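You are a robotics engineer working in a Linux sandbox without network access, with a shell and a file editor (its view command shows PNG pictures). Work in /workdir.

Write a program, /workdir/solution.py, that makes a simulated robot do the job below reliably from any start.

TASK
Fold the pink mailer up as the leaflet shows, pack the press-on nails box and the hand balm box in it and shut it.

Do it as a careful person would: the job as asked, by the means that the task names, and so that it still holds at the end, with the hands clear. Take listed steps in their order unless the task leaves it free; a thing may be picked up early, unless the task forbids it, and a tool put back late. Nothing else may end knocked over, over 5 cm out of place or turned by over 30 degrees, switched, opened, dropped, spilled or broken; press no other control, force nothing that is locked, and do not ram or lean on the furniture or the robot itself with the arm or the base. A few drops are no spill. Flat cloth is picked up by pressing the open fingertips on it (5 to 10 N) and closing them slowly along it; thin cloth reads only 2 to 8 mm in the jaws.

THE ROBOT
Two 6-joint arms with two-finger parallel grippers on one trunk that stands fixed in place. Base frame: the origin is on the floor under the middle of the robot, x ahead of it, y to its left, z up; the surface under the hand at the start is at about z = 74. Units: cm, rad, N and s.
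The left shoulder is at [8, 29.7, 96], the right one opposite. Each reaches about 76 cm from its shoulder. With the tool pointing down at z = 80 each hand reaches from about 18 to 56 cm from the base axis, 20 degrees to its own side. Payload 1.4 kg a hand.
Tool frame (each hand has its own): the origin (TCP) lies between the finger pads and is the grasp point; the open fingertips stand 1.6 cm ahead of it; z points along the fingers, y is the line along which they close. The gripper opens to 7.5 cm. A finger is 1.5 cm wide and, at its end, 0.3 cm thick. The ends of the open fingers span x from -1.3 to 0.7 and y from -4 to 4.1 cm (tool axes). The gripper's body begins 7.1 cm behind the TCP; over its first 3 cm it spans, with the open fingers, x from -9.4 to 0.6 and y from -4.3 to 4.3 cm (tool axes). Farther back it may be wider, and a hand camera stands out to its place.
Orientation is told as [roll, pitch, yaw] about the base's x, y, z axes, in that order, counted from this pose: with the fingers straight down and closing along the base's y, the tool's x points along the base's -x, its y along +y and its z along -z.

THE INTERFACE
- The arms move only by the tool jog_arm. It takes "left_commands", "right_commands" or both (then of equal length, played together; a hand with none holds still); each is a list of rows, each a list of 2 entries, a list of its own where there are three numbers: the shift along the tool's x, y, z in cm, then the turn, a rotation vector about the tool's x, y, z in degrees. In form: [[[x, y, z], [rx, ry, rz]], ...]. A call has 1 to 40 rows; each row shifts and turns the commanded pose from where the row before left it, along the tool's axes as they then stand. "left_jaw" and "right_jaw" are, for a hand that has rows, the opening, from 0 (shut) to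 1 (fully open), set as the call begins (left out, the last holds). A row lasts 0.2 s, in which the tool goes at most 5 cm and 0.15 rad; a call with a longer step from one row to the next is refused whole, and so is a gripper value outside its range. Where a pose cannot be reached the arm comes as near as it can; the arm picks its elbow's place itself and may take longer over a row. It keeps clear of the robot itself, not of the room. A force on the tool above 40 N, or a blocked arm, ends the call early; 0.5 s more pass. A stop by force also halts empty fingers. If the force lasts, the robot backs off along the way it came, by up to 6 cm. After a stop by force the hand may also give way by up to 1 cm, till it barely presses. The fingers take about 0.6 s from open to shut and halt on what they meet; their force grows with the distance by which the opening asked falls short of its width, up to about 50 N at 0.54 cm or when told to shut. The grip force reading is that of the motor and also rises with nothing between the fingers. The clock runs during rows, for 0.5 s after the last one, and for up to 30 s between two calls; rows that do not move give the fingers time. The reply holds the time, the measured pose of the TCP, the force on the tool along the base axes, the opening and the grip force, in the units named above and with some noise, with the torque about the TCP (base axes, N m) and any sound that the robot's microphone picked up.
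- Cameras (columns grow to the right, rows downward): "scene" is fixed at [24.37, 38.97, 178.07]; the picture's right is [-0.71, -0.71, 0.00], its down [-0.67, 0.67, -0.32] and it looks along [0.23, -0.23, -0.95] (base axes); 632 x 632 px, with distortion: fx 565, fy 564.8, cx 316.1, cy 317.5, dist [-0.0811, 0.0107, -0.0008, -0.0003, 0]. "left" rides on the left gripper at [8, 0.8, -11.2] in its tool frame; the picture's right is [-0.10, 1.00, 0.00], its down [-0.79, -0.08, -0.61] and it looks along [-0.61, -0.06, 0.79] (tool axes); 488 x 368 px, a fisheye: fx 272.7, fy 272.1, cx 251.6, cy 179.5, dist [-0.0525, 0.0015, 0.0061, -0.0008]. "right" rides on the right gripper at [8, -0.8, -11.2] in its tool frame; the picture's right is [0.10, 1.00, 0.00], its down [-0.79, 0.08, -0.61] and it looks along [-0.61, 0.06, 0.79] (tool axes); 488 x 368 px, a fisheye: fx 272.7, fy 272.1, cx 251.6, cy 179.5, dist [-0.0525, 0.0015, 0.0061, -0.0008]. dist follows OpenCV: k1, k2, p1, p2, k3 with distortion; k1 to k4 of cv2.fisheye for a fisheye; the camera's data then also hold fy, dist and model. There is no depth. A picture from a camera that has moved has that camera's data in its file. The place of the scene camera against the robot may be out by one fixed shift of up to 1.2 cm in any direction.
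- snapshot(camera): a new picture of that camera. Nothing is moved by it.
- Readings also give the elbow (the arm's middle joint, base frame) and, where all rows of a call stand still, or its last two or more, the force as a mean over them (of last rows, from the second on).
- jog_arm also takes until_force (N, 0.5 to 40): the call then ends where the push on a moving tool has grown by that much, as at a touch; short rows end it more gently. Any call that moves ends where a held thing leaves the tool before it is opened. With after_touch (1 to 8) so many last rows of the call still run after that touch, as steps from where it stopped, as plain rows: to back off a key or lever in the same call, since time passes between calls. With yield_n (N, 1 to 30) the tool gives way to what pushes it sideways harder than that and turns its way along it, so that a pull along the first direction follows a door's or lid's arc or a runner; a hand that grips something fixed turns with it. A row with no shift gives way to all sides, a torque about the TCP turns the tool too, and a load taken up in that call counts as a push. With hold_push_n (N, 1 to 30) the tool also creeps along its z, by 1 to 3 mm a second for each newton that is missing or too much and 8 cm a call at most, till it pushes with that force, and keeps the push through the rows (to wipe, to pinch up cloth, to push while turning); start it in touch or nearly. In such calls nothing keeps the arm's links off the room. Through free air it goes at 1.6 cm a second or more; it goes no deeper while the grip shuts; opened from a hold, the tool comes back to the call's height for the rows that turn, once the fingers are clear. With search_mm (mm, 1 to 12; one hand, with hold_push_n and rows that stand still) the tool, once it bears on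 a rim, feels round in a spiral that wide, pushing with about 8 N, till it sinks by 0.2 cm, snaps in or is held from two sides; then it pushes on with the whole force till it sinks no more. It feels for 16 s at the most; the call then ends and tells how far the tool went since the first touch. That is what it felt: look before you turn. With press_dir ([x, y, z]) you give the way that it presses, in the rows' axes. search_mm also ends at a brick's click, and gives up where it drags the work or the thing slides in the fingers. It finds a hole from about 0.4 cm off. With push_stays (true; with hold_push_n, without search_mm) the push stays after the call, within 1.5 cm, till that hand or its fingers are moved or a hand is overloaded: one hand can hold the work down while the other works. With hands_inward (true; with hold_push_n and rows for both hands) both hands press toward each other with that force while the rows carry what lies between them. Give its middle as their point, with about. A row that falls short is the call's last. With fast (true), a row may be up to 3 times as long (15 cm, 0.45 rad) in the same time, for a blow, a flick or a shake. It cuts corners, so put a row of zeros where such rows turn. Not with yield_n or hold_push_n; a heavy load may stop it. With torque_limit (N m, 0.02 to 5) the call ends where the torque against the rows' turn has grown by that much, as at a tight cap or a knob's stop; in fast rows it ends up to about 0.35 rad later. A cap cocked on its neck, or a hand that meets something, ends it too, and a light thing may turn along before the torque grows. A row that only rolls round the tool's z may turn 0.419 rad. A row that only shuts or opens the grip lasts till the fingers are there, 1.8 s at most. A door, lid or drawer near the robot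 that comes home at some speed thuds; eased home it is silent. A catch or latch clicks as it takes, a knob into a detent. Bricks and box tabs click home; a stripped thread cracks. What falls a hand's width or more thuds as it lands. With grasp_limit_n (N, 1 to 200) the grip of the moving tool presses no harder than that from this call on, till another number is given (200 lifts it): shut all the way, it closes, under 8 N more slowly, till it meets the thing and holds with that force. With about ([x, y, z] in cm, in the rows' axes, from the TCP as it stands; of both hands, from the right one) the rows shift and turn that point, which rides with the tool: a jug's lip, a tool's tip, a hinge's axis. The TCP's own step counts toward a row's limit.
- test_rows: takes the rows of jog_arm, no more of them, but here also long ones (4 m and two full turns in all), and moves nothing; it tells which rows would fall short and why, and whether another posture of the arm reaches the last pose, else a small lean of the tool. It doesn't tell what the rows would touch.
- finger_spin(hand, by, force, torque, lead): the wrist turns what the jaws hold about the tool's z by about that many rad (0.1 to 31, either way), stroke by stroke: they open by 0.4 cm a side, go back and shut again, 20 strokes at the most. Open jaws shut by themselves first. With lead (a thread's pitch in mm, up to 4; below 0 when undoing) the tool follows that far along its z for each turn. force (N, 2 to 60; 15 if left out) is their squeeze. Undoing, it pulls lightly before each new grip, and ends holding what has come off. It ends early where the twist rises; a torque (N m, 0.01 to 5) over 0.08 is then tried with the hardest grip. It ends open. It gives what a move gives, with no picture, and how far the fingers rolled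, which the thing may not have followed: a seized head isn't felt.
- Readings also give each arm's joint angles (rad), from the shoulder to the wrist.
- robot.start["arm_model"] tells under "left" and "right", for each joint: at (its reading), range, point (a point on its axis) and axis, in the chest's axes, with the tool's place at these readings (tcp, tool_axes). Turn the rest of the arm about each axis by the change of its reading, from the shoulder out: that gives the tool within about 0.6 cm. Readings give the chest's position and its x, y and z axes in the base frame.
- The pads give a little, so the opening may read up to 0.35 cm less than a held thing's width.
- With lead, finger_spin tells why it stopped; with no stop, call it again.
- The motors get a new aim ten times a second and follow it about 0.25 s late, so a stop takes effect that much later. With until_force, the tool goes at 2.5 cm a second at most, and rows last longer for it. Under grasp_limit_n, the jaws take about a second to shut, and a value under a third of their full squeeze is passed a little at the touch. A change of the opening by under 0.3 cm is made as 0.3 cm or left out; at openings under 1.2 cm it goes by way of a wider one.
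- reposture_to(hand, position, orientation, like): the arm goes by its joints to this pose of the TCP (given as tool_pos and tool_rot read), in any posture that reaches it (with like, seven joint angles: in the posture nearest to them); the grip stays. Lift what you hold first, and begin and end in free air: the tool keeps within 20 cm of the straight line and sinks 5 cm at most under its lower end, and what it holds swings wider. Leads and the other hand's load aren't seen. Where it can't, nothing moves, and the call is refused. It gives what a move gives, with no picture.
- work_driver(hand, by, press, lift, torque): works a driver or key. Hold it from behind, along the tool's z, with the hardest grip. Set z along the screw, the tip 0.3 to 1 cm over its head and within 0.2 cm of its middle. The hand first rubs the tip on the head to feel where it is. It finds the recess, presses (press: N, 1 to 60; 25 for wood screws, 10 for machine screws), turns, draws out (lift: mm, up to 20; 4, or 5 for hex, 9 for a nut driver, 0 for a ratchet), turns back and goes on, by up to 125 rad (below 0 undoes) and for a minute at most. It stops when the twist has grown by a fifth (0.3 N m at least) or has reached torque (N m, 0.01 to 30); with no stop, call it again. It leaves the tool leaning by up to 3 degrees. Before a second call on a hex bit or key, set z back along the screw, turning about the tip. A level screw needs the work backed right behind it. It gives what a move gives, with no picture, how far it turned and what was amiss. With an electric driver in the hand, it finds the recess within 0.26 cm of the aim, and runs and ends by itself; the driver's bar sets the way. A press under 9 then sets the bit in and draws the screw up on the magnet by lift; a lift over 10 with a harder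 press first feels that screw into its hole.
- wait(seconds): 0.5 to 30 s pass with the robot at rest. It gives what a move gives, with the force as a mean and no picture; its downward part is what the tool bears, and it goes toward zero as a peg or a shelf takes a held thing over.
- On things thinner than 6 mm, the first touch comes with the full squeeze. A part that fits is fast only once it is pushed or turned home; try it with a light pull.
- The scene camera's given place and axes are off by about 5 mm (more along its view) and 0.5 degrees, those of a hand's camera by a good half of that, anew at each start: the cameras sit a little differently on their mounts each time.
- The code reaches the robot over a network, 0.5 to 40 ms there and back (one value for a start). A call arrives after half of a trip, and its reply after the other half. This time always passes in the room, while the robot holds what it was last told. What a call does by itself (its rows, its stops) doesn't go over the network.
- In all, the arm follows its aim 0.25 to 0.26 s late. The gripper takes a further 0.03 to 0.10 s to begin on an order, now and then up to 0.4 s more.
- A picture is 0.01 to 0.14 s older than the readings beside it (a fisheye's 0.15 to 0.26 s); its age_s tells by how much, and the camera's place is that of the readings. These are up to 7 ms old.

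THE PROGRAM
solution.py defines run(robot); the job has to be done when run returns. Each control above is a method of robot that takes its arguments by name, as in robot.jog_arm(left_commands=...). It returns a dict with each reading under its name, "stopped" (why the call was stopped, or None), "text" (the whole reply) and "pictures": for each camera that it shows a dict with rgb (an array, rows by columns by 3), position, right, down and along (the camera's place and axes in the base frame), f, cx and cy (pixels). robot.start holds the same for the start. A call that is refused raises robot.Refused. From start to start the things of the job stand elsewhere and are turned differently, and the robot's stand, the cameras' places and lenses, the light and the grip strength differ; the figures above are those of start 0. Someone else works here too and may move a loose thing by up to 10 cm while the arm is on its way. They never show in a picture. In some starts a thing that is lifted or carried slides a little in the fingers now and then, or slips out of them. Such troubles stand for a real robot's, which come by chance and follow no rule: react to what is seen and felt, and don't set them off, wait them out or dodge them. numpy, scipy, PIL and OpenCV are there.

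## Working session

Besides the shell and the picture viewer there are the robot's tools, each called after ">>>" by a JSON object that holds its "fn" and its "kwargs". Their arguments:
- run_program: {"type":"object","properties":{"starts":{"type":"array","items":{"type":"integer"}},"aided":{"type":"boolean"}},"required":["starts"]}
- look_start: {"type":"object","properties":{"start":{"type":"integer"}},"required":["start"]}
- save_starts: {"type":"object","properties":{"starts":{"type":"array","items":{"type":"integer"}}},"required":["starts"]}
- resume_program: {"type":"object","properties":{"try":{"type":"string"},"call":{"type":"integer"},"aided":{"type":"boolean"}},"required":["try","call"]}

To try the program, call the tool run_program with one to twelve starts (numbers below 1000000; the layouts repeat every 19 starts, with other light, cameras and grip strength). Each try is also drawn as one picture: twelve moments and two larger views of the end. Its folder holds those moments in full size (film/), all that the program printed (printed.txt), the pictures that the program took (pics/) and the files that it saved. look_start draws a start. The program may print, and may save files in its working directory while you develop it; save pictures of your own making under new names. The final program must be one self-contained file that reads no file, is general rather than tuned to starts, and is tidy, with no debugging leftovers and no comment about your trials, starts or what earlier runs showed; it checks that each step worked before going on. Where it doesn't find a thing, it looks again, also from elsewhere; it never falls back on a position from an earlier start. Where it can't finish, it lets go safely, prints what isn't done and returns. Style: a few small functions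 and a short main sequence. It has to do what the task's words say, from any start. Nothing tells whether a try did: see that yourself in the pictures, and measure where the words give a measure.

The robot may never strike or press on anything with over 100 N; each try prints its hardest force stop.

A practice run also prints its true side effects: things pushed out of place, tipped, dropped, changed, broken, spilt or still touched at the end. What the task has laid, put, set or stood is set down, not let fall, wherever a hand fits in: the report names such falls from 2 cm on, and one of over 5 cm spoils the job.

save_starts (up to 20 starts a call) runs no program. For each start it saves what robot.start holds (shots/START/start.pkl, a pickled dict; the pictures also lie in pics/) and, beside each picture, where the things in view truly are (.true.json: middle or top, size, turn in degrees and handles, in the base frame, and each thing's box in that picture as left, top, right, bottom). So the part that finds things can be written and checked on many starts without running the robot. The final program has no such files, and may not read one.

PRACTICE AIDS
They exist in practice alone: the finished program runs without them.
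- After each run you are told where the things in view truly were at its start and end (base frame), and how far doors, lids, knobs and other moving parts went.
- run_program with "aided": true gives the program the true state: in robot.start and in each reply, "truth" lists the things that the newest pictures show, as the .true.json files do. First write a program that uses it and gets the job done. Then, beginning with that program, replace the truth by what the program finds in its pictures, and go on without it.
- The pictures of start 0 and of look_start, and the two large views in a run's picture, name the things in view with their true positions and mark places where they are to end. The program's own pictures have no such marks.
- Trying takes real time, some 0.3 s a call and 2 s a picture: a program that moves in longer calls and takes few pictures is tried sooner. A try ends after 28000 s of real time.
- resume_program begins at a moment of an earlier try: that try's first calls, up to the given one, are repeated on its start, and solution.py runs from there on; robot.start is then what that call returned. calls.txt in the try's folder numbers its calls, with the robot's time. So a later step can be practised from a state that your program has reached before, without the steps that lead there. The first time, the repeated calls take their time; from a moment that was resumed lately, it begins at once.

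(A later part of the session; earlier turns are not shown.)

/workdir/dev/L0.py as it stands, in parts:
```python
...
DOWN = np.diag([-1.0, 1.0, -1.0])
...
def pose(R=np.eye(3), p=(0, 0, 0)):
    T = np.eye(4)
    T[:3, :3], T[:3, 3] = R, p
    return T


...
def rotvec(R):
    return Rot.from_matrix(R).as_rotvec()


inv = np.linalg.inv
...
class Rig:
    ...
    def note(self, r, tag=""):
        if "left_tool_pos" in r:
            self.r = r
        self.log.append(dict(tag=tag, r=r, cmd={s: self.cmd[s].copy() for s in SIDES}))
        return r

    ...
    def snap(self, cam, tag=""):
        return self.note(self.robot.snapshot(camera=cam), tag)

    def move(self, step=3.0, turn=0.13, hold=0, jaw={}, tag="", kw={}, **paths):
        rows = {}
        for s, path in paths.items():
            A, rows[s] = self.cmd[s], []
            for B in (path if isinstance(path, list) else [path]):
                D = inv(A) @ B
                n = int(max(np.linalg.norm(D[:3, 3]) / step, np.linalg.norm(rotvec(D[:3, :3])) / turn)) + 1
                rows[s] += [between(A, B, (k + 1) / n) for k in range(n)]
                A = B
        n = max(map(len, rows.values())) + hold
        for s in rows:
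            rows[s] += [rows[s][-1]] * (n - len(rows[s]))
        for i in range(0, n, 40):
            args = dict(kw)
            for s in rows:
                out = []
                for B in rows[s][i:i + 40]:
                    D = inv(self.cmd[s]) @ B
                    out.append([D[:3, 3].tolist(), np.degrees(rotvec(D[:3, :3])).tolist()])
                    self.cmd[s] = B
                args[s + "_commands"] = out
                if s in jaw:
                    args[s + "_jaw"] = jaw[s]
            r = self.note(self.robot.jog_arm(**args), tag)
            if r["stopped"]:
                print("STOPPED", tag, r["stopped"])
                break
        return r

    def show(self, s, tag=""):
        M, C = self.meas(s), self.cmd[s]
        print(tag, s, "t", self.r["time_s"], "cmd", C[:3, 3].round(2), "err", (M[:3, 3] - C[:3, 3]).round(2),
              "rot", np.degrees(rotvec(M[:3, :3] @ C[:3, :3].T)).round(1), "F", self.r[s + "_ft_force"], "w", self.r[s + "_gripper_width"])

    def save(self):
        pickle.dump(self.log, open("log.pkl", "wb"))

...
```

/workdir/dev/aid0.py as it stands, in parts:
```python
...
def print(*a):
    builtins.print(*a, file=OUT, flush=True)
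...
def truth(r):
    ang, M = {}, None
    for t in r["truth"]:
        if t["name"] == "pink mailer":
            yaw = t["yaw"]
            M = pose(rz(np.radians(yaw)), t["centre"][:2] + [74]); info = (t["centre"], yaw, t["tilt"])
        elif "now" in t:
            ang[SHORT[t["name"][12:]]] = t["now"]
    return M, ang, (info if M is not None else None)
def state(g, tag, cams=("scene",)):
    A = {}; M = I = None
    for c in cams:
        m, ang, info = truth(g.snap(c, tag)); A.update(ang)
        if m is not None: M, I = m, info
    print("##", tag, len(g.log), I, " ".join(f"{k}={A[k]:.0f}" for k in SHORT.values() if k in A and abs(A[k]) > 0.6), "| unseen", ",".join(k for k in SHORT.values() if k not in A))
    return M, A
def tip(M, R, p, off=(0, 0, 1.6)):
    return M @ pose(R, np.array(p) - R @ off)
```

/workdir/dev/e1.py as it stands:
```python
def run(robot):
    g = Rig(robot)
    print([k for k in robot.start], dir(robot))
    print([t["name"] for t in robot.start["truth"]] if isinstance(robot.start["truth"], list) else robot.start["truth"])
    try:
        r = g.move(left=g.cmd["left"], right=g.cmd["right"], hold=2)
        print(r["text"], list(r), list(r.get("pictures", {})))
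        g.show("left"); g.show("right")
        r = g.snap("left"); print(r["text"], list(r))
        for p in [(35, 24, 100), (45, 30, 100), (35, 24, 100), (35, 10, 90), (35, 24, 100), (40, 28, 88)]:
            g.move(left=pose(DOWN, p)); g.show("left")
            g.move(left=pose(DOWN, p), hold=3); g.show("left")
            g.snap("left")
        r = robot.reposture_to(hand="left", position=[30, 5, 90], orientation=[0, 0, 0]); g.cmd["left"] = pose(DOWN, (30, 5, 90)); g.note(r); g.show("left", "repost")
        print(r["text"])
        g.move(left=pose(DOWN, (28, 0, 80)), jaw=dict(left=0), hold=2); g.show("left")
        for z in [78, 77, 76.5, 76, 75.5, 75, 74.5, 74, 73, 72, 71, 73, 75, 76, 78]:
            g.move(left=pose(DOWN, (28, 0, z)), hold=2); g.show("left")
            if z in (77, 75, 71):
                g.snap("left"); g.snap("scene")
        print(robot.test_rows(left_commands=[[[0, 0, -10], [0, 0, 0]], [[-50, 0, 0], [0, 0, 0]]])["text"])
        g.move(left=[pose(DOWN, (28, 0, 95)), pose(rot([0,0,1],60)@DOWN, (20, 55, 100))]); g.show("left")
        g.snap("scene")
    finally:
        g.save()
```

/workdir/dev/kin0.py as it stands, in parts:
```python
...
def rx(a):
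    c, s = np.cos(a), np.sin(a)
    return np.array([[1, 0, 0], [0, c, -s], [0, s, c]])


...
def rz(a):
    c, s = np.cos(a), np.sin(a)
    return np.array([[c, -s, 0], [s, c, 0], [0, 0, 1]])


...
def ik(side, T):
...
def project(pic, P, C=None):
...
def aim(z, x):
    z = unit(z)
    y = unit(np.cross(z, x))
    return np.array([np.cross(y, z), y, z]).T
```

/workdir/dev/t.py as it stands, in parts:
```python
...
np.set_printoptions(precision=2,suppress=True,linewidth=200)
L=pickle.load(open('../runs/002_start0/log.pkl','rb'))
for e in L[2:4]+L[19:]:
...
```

```bash
cd /workdir; cat > dev/sheet.py <<'EOF'
import sys,glob,pickle,cv2,numpy as np
# usage: sheet.py run(-1=last) cam|all [idx list or a:b] [cols] [width]
run=sys.argv[1]
d=sorted(glob.glob('/workdir/runs/*'))[int(run)] if run.startswith('-') else glob.glob(f'/workdir/runs/{run}*')[0]
L=pickle.load(open(d+'/log.pkl','rb'))
cam=sys.argv[2]
sel=sys.argv[3] if len(sys.argv)>3 else ':'
cols=int(sys.argv[4]) if len(sys.argv)>4 else 3
W=int(sys.argv[5]) if len(sys.argv)>5 else 488
ims=[]
for i,e in enumerate(L):
    for c,p in (e['r'].get('pictures') or {}).items():
        if cam!='all' and c not in cam: continue
        if ':' in sel:
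            a,b=sel.split(':')
            if not int(a or 0)<=i+1<=int(b or 1e9): continue
        elif str(i+1) not in sel.split(','): continue
        im=p['rgb'][:,:,::-1]
        if c=='scene':
            sys.path.insert(0,'/workdir/dev'); from L0 import project
            ctr=[t['centre'] for t in e['r'].get('truth') or [] if t['name']=='pink mailer'] or [[37,6,78]]
            x,y=project(p,np.array(ctr[0])+[3,0,4]).astype(int)
            im=cv2.getRectSubPix(np.ascontiguousarray(im),(320,241),(float(x),float(y)))
        im=cv2.resize(im,(W,W*368//488),interpolation=cv2.INTER_CUBIC)
        cv2.putText(im,f"{i+1} {c[0]} {e['tag']}",(4,16),0,0.5,(255,60,0),2)
        ims.append(im)
while len(ims)%cols: ims.append(ims[0]*0)
cv2.imwrite('/workdir/v/a.png',np.vstack([np.hstack(ims[i:i+cols]) for i in range(0,len(ims),cols)]))
EOF
cat $(ls -d runs/* | tail -1)/out.txt; python3 dev/sheet.py -1 all : 5 380
```

```text
 left t 3.9 cmd [26.1  8.5 74.6] err [ 0.01 -0.35  1.56] rot [-0.8 -0.2  0.1] F [-1.5, 2.3, 11.4] w 7.47
 left t 6.6 cmd [36.   6.  74.6] err [-2.65  0.4   1.63] rot [ 0.4  6.1 -1.8] F [-7.4, 4.1, 8.0] w 7.5
## dragged 6 ([32.0, 6.4, 74.2], -88.0, 0)  | unseen Rt,Ri,RF,T
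 left t 11.5 cmd [31.66 12.1  73.43] err [ 1.52 -0.41  2.68] rot [-3.  -1.4  0.5] F [0.4, 8.2, 19.5] w 0.0
vert closed [0.38 0.5  2.03 0.61 1.57 0.35]
 right t 16.9 cmd [ 32.84 -17.59  74.8 ] err [0.37 0.17 0.7 ] rot [ 0.7 -0.5 -0.1] F [0.3, 0.1, 6.4] w 0.0
 right t 19.1 cmd [ 32.71 -13.89  74.8 ] err [ 0.24 -2.14  0.65] rot [-4.4 -0.7 -0. ] F [-2.5, -6.2, 6.0] w 0.0
## vert closed pushed 12 ([32.1, 6.0, 74.1], -88.0, 0)  | unseen lid,Lw,Rw,T
 right t 21.0 cmd [ 32.69 -13.39  78.1 ] err [-0.17 -1.37 -0.72] rot [-2.6  0.5 -0.1] F [-1.3, -3.7, -2.9] w 0.0
## vert closed lifted 15 ([32.1, 6.0, 74.1], -88.0, 0) Ro=5 Rt=3 Ri=3 | unseen lid,Lw,Rw,T
## vert closed released 17 ([32.1, 6.0, 74.1], -88.0, 0) Rt=1 Ri=1 | unseen RB,lid,Rw,T
45 closed [-0.02  0.61  2.13  0.45  0.79 -0.08]
 right t 27.0 cmd [ 32.98 -19.12  74.33] err [ 0.19 -0.    0.9 ] rot [ 0.7 -0.2 -0.2] F [-1.3, -1.1, 7.3] w 0.0
 right t 29.1 cmd [ 32.85 -15.42  74.33] err [ 0.9  -1.64  1.  ] rot [-0.6  0.3 -2.7] F [0.6, -14.4, 12.8] w 0.0
## 45 closed pushed 22 ([32.1, 6.0, 74.1], -88.0, 0) Rt=1 Ri=1 | unseen lid,Lw,Rw,T
 right t 31.0 cmd [ 32.83 -14.92  77.63] err [ 0.94 -1.34 -1.  ] rot [-2.7 -2.  -0.7] F [3.4, -5.0, -2.7] w 0.0
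## 45 closed lifted 25 ([32.1, 6.0, 74.1], -88.0, 0) Ro=3 Rt=3 Ri=2 | unseen lid,Lw,Rw,T
## 45 closed released 27 ([32.1, 6.0, 74.1], -88.0, 0) Rt=1 Ri=1 | unseen RF,RB,Rw,T
60 open [-0.05  0.64  2.1   0.54  0.54 -0.16]
 right t 36.2 cmd [ 32.92 -17.39  77.37] err [ 0.28 -0.12  0.92] rot [-0.3 -0.  -0.4] F [-3.6, -1.7, 7.6] w 7.45
 right t 38.3 cmd [ 32.79 -13.69  77.37] err [ 1.23 -1.4   0.99] rot [-0.6  0.4 -3. ] F [1.0, -13.2, 12.7] w 7.45
## 60 open pushed 32 ([32.1, 5.9, 74.1], -88.0, 0) Rt=1 Ri=1 | unseen lid,Lw,Rw,T
 right t 40.3 cmd [ 32.77 -13.19  80.67] err [ 0.78 -1.22 -1.18] rot [-2.9 -1.4 -1.1] F [2.8, -6.7, -3.1] w 7.5
## 60 open lifted 35 ([32.1, 5.9, 74.1], -88.0, 0) Ro=2 Rt=3 Ri=2 | unseen lid,Lw,Rw,T
## 60 open released 37 ([32.1, 5.9, 74.1], -88.0, 0) Rt=1 Ri=1 | unseen RF,RB,Rw,T
```

View /workdir/v/a.png

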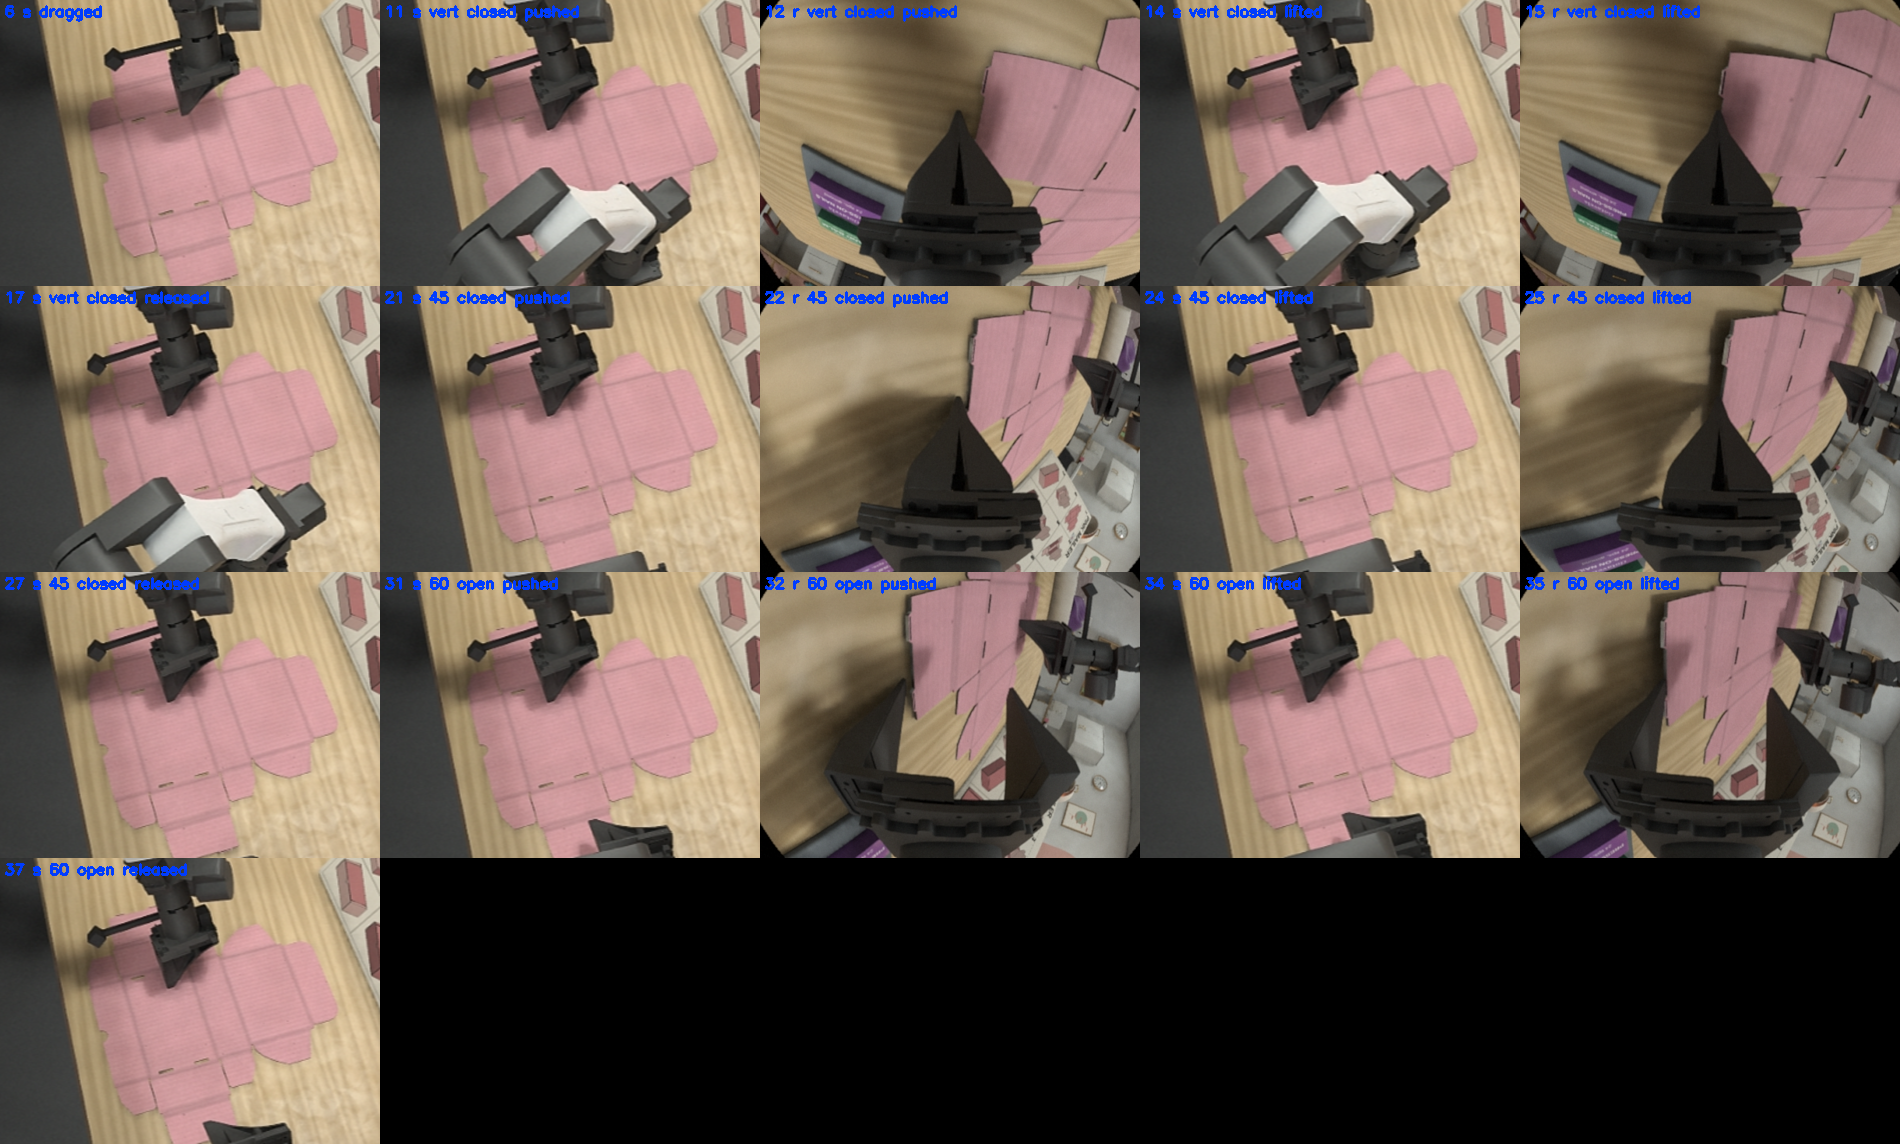

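```bash
cd /workdir/dev
cat > e3.py <<'EOF'

def run(robot):
    g = Rig(robot)
    try:
        M, _, _ = truth(robot.start)
        Rl = aim([0, 0, -1], [0, -1, 0])
        g.move(left=[tip(M, Rl, [0, 0, 4])]); g.move(left=[tip(M, Rl, [0, 0, -0.6])], step=1)
        M2 = pose(rz(-np.pi / 2), (38, 3, 74))
        g.move(left=tip(M2, Rl, [0, 0, -0.6]), step=1)
        g.move(left=tip(M2, Rl, [0, -2, 6]))
        Rh = aim([0.8, 0.0, -1], [0, -1, 0])
        g.move(left=tip(M2, Rh, [-5, 0, 6]), jaw=dict(left=0))
        M, _ = state(g, "dragged")
        g.move(left=tip(M, Rh, [-6, 2, -1.5]), step=1); g.show("left")
        R = aim([-0.2, 0.4, -1], [0, -1, 0])
        arc = lambda a, r: tip(M, R, [5, -5.65 - r * np.cos(np.radians(a)), r * np.sin(np.radians(a))])
        g.move(right=tip(M, R, [5, -14, 8]), jaw=dict(right=0))
        g.move(right=[tip(M, R, [5, -14, -0.8]), tip(M, R, [5, -10.5, -0.8])], step=1); g.show("right")
        lo = 0
        for a in [30, 60, 90, 120, 150, 175]:
            g.move(right=[arc(b, 4.3) for b in range(lo, a + 1, 5)], step=1); g.show("right")
            state(g, f"F {a}", ("right",))
            lo = max(-3, a - 110)
            g.move(right=[arc(b, 4.3) for b in range(a, lo, -10)] + [arc(lo, 4.3)], step=1)
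            state(g, f"F {a} rel", ("right",))
        g.move(right=[arc(lo, 9)])
        for i in range(2):
            g.note(robot.wait(seconds=6))
            state(g, "wait", ("right",))
        R = aim([-0.8, 0.0, -1], [0, -1, 0])
        arc = lambda a, r: tip(M, R, [9.32 + r * np.cos(np.radians(a)), 2, r * np.sin(np.radians(a))])
        state(g, "end", ("scene", "left"))
        R = aim([-1.5, 0.2, -1], [0, -1, 0])
        g.move(right=[tip(M, R, [17, -8, 10]), tip(M, R, [17, 8, 4])])
        g.move(right=[tip(M, R, [17, 8, -0.8]), tip(M, R, [13, 8, -0.8]), tip(M, R, [12.8, 8, 2.5]), tip(M, R, [11, 8.5, 2]), tip(M, R, [10, 9, 0]), tip(M, R, [7, 9.5, 0])], step=0.7)
        state(g, "under", ("scene", "right", "left"))
        arc = lambda a, r: tip(M, R, [7, 5.65 + r * np.cos(np.radians(a)), r * np.sin(np.radians(a))])
        lo = 0
        for a in [45, 90, 120]:
            g.move(right=[arc(b, 4.3) for b in range(lo, a + 1, 5)], step=1); g.show("right")
            state(g, f"B {a}", ("scene", "right"))
            lo = 20
            g.move(right=[arc(b, 4.3) for b in range(a, lo, -10)] + [arc(lo, 4.3)], step=1)
            state(g, f"B {a} rel", ("scene",))
    finally:
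        g.save()
EOF
cat L0.py aid0.py e3.py > ../solution.py
```

```text
(no output)
```

>>> {"fn": "run_program", "kwargs": {"starts": [8], "aided": true}}

```text
start 8: the program ran to its end; ended at 96 s after 60 calls; force stops 0; side effects: order box is still touched; picture: runs/004_start8/film.png
truly, at the start (base frame, cm): pink mailer middle [26.1, 8.5, 74.1], turned -93.0 degrees; press-on nails box middle [46.8, -28.3, 75.6], turned -105.0 degrees; pink mailer inside top [26.5, 8.5, 74.3], turned -93.0 degrees; hand balm box middle [55.8, -30.7, 75.6], turned -105.0 degrees; guest towel middle [23.6, -49.0, 76.1], its own corners [[19.2, -44.2, 74.3], [25.2, -50.5, 74.6], [31.5, -59.0, 74.6], [28.8, -38.4, 74.5]], 35% lying open; pink mailer back wall middle [34.7, 8.0, 74.1], turned to -0.0 degrees (shut 90.0, open 0.0); pink mailer front wall middle [17.6, 8.9, 74.1], turned to 0.0 degrees (shut 90.0, open 0.0); pink mailer left outer wall middle [26.8, 20.7, 74.1], turned to -0.0 degrees (shut 90.0, open 0.0); pink mailer right outer wall middle [25.5, -3.7, 74.1], turned to -0.0 degrees (shut 90.0, open 0.0); pink mailer left back ear middle [35.1, 19.5, 74.1], turned to 0.0 degrees (shut 90.0, open 0.0); pink mailer left front ear middle [18.3, 20.4, 74.1], turned to -0.0 degrees (shut 90.0, open 0.0); pink mailer right back ear middle [33.9, -3.4, 74.1], turned to 0.0 degrees (shut 90.0, open 0.0); pink mailer right front ear middle [17.1, -2.5, 74.1], turned to -0.0 degrees (shut 90.0, open 0.0); pink mailer left wall top middle [26.9, 24.0, 74.1], turned to 0.0 degrees (shut 90.0, open 0.0); pink mailer right wall top middle [25.3, -7.0, 74.1], turned to 0.0 degrees (shut 90.0, open 0.0); pink mailer lid middle [43.1, 7.6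, 74.1], turned to -0.0 degrees (shut 90.0, open 0.0)
truly, at the end (base frame, cm): pink mailer middle [33.7, 3.7, 74.1], turned -85.0 degrees; press-on nails box middle [46.8, -28.3, 75.6], turned -105.0 degrees; pink mailer inside top [34.1, 3.8, 74.3], turned -85.0 degrees; hand balm box middle [55.8, -30.7, 75.6], turned -105.0 degrees; pink mailer left outer wall middle [32.6, 15.9, 74.2], turned to 0.0 degrees (shut 90.0, open 0.0); pink mailer left back ear middle [41.1, 15.9, 74.2], turned to 0.0 degrees (shut 90.0, open 0.0); pink mailer back wall middle [42.3, 4.5, 74.1], turned to 0.0 degrees (shut 90.0, open 0.0); pink mailer left wall top middle [32.4, 19.1, 74.2], turned to 0.0 degrees (shut 90.0, open 0.0); pink mailer left front ear middle [24.3, 14.4, 74.2], turned to 0.0 degrees (shut 90.0, open 0.0); pink mailer left inner wall middle [32.1, 22.3, 74.2], turned to -0.0 degrees (shut 90.0, open 0.0); pink mailer front wall middle [25.3, 3.0, 74.2], turned to 0.0 degrees (shut 90.0, open 0.0); pink mailer left lid wing middle [49.8, 15.5, 74.2], turned to 0.0 degrees (shut 90.0, open 0.0); pink mailer lid middle [50.6, 5.2, 74.1], turned to -0.0 degrees (shut 90.0, open 0.0); pink mailer right back ear middle [43.2, -7.0, 74.2], turned to 0.0 degrees (shut 90.0, open 0.0); pink mailer right outer wall middle [34.8, -8.5, 74.2], turned to -0.0 degrees (shut 90.0, open 0.0); pink mailer right front ear middle [26.4, -8.5, 74.2], turned to 0.0 degrees (shut 90.0, open 0.0)
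truly, parts that move: pink mailer back wall turns from 90 (shut) to 0 (open) degrees: -0 at the start, -0 to -0 on the way, 0 at the end; pink mailer front wall turns from 90 (shut) to 0 (open) degrees: 0 at the start, 0 to 0 on the way, 0 at the end; pink mailer left outer wall turns from 90 (shut) to 0 (open) degrees: -0 at the start, -0 to -0 on the way, 0 at the end; pink mailer right outer wall turns from 90 (shut) to 0 (open) degrees: -0 at the start, -0 to -0 on the way, -0 at the end; pink mailer left back ear turns from 90 (shut) to 0 (open) degrees: 0 at the start, 0 to 0 on the way, 0 at the end; pink mailer left front ear turns from 90 (shut) to 0 (open) degrees: -0 at the start, -0 to -0 on the way, 0 at the end; pink mailer right back ear turns from 90 (shut) to 0 (open) degrees: 0 at the start, 0 to 0 on the way, 0 at the end; pink mailer right front ear turns from 90 (shut) to 0 (open) degrees: -0 at the start, -0 to -0 on the way, 0 at the end
```

```bash
cd /workdir; cat $(ls -d runs/* | tail -1)/out.txt; python3 dev/sheet.py -1 all 20: 5 380
```

```text
## dragged 6 ([33.7, 3.8, 74.2], -85.0, 0)  | unseen Rt,Ri,RF,T
 left t 12.1 cmd [35.08 10.95 73.75] err [ 0.91 -0.7   2.3 ] rot [-3.8 -1.1 -0.3] F [-0.5, 4.0, 10.4] w 0.0
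 right t 14.9 cmd [23.12 -2.44 74.66] err [ -1.39 -27.08  17.96] rot [-7.  12.2 -1.8] F [2.8, -1.0, 1.3] w 0.0
 right t 16.9 cmd [24.24 -2.34 77.61] err [ -1.01 -26.7   17.4 ] rot [-6.8 11.7 -1.7] F [-2.2, -1.2, -2.9] w 0.0
## F 30 11 ([33.7, 3.8, 74.1], -85.0, 0)  | unseen Rt,Ri,Rw,T
## F 30 rel 13 ([33.7, 3.8, 74.1], -85.0, 0)  | unseen Rt,Ri,Rw,T
 right t 21.5 cmd [25.62 -2.22 79.07] err [ -0.66 -26.67  17.02] rot [-6.8 11.8 -1.6] F [-2.0, -0.6, -2.0] w 0.0
## F 60 15 ([33.7, 3.8, 74.1], -85.0, 0)  | unseen Rt,Ri,Rw,T
## F 60 rel 17 ([33.7, 3.8, 74.1], -85.0, 0)  | unseen Rt,Ri,Rw,T
 right t 28.0 cmd [27.73 -2.03 79.75] err [ -0.88 -26.71  16.61] rot [-6.7 12.4 -1.5] F [-2.8, -1.1, -1.7] w 0.0
## F 90 19 ([33.7, 3.8, 74.1], -85.0, 0)  | unseen Rt,Ri,Rw,T
## F 90 rel 21 ([33.7, 3.8, 74.1], -85.0, 0)  | unseen Rt,Ri,Rw,T
 right t 36.2 cmd [29.9  -1.85 79.29] err [ -1.06 -26.75  16.25] rot [-6.8 12.4 -1.4] F [-3.7, -0.6, -0.7] w 0.0
## F 120 23 ([33.7, 3.8, 74.1], -85.0, 0)  | unseen Rt,Ri,Rw,T
## F 120 rel 25 ([33.7, 3.8, 74.1], -85.0, 0)  | unseen Rt,Ri,Rw,T
 right t 45.5 cmd [31.66 -1.69 77.61] err [ -1.01 -26.98  16.48] rot [-6.8 11.1 -1.6] F [-0.6, 0.0, 1.5] w 0.0
## F 150 27 ([33.7, 3.8, 74.1], -85.0, 0)  | unseen Rt,Ri,Rw,T
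## F 150 rel 29 ([33.7, 3.8, 74.1], -85.0, 0)  | unseen Rt,Ri,Rw,T
 right t 54.5 cmd [32.22 -1.64 75.84] err [ -1.31 -27.15  16.29] rot [-6.7 11.4 -1.6] F [-0.5, 0.2, 1.6] w 0.0
## F 175 31 ([33.7, 3.7, 74.1], -85.0, 0)  | unseen Rt,Ri,Rw,T
## F 175 rel 33 ([33.7, 3.7, 74.1], -85.0, 0)  | unseen Rt,Ri,Rw,T
## wait 36 ([33.7, 3.7, 74.1], -85.0, 0)  | unseen Rt,Ri,Rw,T
## wait 38 ([33.7, 3.7, 74.1], -85.0, 0)  | unseen Rt,Ri,Rw,T
## end 40 ([33.7, 3.7, 74.1], -85.0, 0)  | unseen Rt,Ri,Rw,T
## under 45 ([33.7, 3.7, 74.1], -85.0, 0)  | unseen Rt,Ri,Rw,T
 right t 81.7 cmd [42.91 -3.75 77.92] err [-17.   -22.02  17.08] rot [-34.2   2.   -3.2] F [0.3, -1.5, -1.4] w 0.0
## B 45 48 ([33.7, 3.7, 74.1], -85.0, 0)  | unseen Rt,Ri,Rw,T
## B 45 rel 50 ([33.7, 3.7, 74.1], -85.0, 0)  | unseen Rt,Ri,Rw,T
 right t 86.6 cmd [39.88 -4.01 79.18] err [-16.51 -21.09  17.43] rot [-34.2   1.1  -3.5] F [3.7, -2.0, 1.4] w 0.0
## B 90 53 ([33.7, 3.7, 74.1], -85.0, 0)  | unseen Rt,Ri,Rw,T
## B 90 rel 55 ([33.7, 3.7, 74.1], -85.0, 0)  | unseen Rt,Ri,Rw,T
 right t 93.5 cmd [37.74 -4.2  78.61] err [-16.57 -21.09  17.66] rot [-34.3   1.3  -3.5] F [4.4, 0.2, 0.8] w 0.0
## B 120 58 ([33.7, 3.7, 74.1], -85.0, 0)  | unseen Rt,Ri,Rw,T
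## B 120 rel 60 ([33.7, 3.7, 74.1], -85.0, 0)  | unseen Rt,Ri,Rw,T
```

View /workdir/v/a.png

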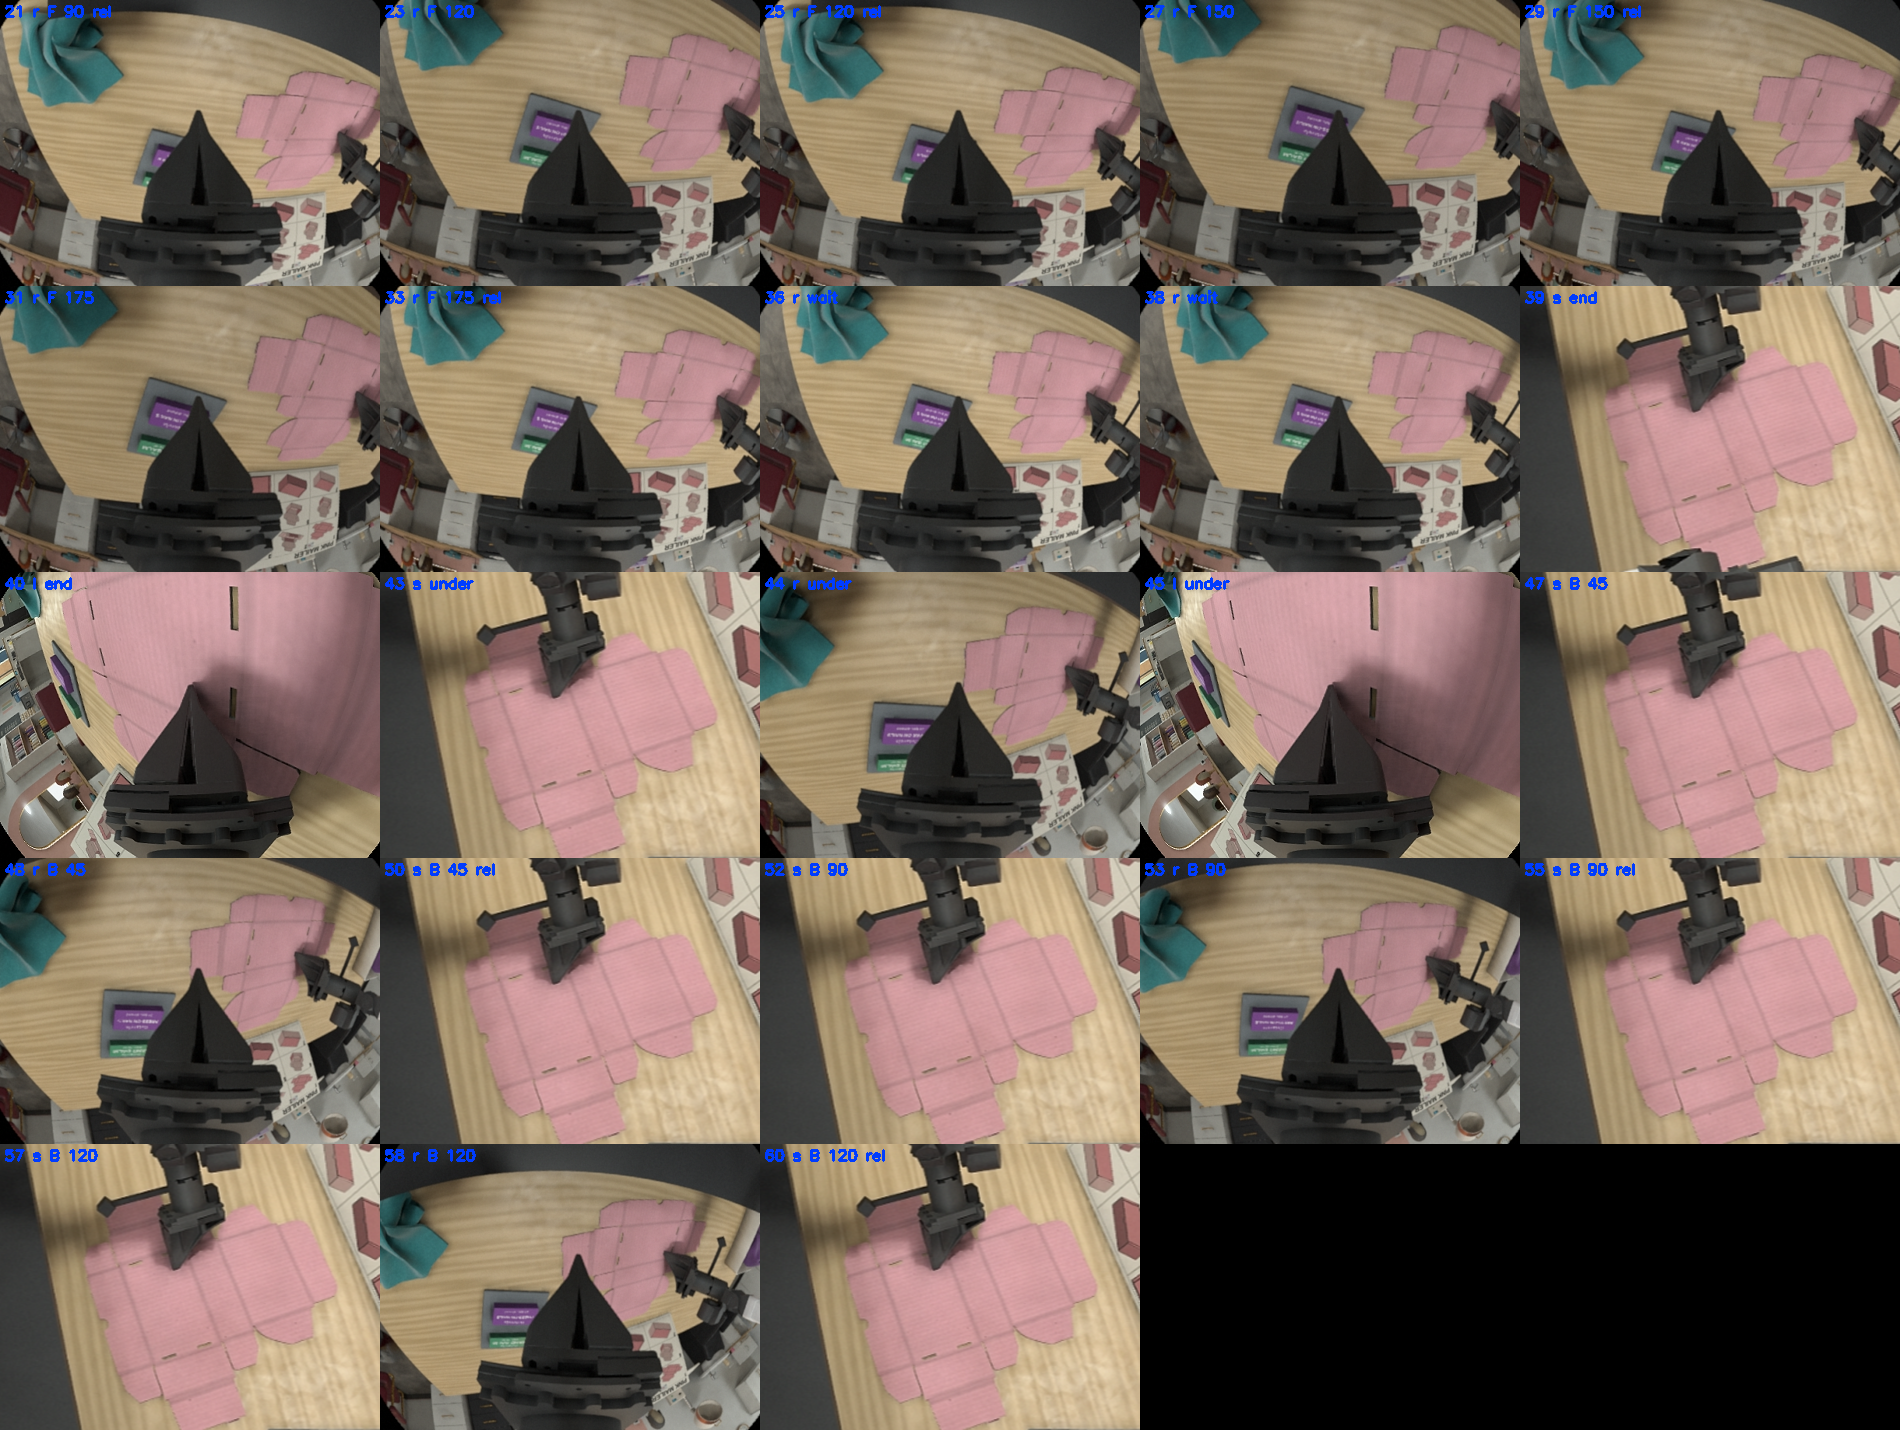

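```bash
cd /workdir/dev; python3 -c "
from L0 import *
L=pickle.load(open('../runs/004_start8/log.pkl','rb'))
for e in L[6:8]: print([l for l in e['r']['text'].split('\n') if not l.startswith(('left_','chest'))],list(e['r']))
L=pickle.load(open('../runs/002_start0/log.pkl','rb'))
for e in L[5:6]: print([l for l in e['r']['text'].split('\n') if not l.startswith(('left_','right_','chest'))])
"
```

```text
['time_s: 12.1', 'right_tool_pos: [23.29, -50.08, 99.57]', 'right_tool_rot: [-0.009, 0.002, -0.001]', 'right_ft_force: [0.1, -0.2, -0.5]', 'right_wrist_torque: [0.01, 0.01, -0.01]', 'right_gripper_width: 7.5', 'right_finger_force: 0.2', 'right_joint angles: [-0.744, 0.086, 0.0, 1.674, 1.377, 1.578, -0.742]', 'right_elbow: [9.09, -32.91, 122.3]', "left joints allow a turn about the tool's z of: [2.618, -1.571]"] ['stopped', 'text', 'time_s', 'left_tool_pos', 'left_tool_rot', 'left_ft_force', 'left_wrist_torque', 'left_gripper_width', 'left_finger_force', 'left_joint angles', 'left_elbow', 'right_tool_pos', 'right_tool_rot', 'right_ft_force', 'right_wrist_torque', 'right_gripper_width', 'right_finger_force', 'right_joint angles', 'right_elbow', "left joints allow a turn about the tool's z of", 'chest position', 'chest axes', 'truth', 'pictures']
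['time_s: 14.2', 'right_tool_pos: [21.74, -29.51, 92.72]', 'right_tool_rot: [0.087, -0.15, 0.011]', 'right_ft_force: [2.4, -0.9, 1.8]', 'right_wrist_torque: [0.04, 0.07, 0.04]', 'right_gripper_width: 0.0', 'right_finger_force: 45.1', 'right_joint angles: [-0.052, -0.408, 0.0, 2.344, 1.061, 1.475, -0.063]', 'right_elbow: [-2.5, -29.51, 120.19]', "right hand out of reach, approached as far as the arm can: row 8 (row 8: the arm would meet the robot's body; short by 1.8 cm and 0.017 rad)", "right joints allow a turn about the tool's z of: [2.269, -2.269]"] ['stopped', 'text', 'time_s', 'left_tool_pos', 'left_tool_rot', 'left_ft_force', 'left_wrist_torque', 'left_gripper_width', 'left_finger_force', 'left_joint angles', 'left_elbow', 'right_tool_pos', 'right_tool_rot', 'right_ft_force', 'right_wrist_torque', 'right_gripper_width', 'right_finger_force', 'right_joint angles', 'right_elbow', 'right hand out of reach, approached as far as the arm can', "right joints allow a turn about the tool's z of", 'chest position', 'chest axes', 'truth', 'pictures']
['time_s: 4.7', 'left hand out of reach, approached as far as the arm can: row 3 (row 3: joint 4 at its end (1 is at the shoulder); short by 1.0 cm and 0.0 rad)', "left joints allow a turn about the tool's z of: [2.094, -2.094]"]
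```

```bash
cd /workdir/dev
python3 - <<'EOF'
s=open('lib0.py').read()
s=s.replace('''            if r["stopped"]:
''','''            for k in r:
                if "out of reach" in k:
                    raise RuntimeError(k + str(r[k]))
            if r["stopped"]:
''')
open('lib0.py','w').write(s)
s=open('e3.py').read()
s=s.replace('''        M, _, _ = truth(robot.start)
''','''        M, _, _ = truth(robot.start)
        if M[0, 3] > 30:
            return photos(g, robot)
''')
s=s.replace('g.move(right=tip(M, R, [5, -14, 8]), jaw','g.move(right=[pose(DOWN, (33, -40, 96)), tip(M, R, [12, -2, 12]), tip(M, R, [5, -14, 2])], jaw')
s=s.replace('(38, 3, 74)','(45, 2, 74)').replace('for a in [30, 60, 90, 120, 150, 175]','for a in [40, 90, 120, 150, 175]')
s=s.replace('Rl = aim([0, 0, -1], [0, -1, 0])','Rl = aim([0, 0.3, -1], [0, -1, 0])').replace('tip(M, Rl, [0, 0, 4])','tip(M, Rl, [0, 4, 20]), tip(M, Rl, [0, 4, 4])').replace('[0, 0, -0.6]','[0, 4, -0.6]')
s+='''

def photos(g, robot):
    def free(s, path):
        A, rows = g.cmd[s], []
        for B in path:
            D = inv(A) @ B; A = B
            rows.append([D[:3, 3].tolist(), np.degrees(rotvec(D[:3, :3])).tolist()])
        return robot.test_rows(**{s + "_commands": rows})["text"]
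    g.move(left=pose(DOWN, (35, 25, 92)), right=pose(DOWN, (35, -20, 92)))
    for z in [70, 74, 76, 78, 80, 82, 84, 86, 90, 93, 96]:
        print("plate z", z, free("right", [pose(DOWN, (30 - 0.5 * k, -8, z)) for k in range(40)]))
    for name, R in [("par", DOWN), ("cams in", rz(-np.pi / 2) @ DOWN), ("cam out", rz(np.pi / 2) @ DOWN)]:
        print(name, free("right", [pose(R, (35, -20, 92))] + [pose(R, (30, -15 + 0.5 * k, 88)) for k in range(39)]))
    g.move(left=pose(DOWN, (33, 7, 84)))
    for name, R in [("par", DOWN), ("cam out", rz(np.pi / 2) @ DOWN), ("tilt", rx(0.5) @ DOWN)]:
        print(name, free("right", [pose(R, (35, -20, 92))] + [pose(R, (33, -14 + 0.5 * k, 84)) for k in range(39)]))
    # left camera looks along -y at the right hand
    Rl = aim([0.0, -0.79, -0.61], [0, 0, -1])
    g.move(left=pose(Rl, (38, 8, 95)), right=pose(DOWN, (38, -16, 92)))
    Rl = aim([-0.0, -0.6, -0.8], [0, 0, -1])
    Rl = aim([0.3, -1, -0.1], [0, 0, -1])
    g.move(left=pose(Rl, (42, 8, 104)))
    for yaw, jaw in [(0, 1), (45, 1), (90, 1), (135, 1), (-50, 1), (90, 0), (0, 0)]:
        g.move(right=pose(rz(np.radians(yaw)) @ DOWN, (36, -8, 84)), jaw=dict(right=jaw), hold=3)
        g.snap("left", f"yaw {yaw}")
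'''
open('e3.py','w').write(s)
EOF
cat lib0.py kin0.py > L0.py; cat L0.py aid0.py e3.py > ../solution.py; python3 -c "
from L0 import *
print(ik('left',pose(aim([0.0, -0.79, -0.61], [0, 0, -1]),(38,8,95))),ik('left',pose(aim([0.3, -1, -0.1], [0, 0, -1]),(42,8,104))))"
```

```text
[ 0.3457321   0.17830664  1.89571713  0.65399692  0.73075601 -1.03823127] [ 0.20575101  0.00281402  2.25841003 -0.49225017  0.50553898 -0.17391933]
```

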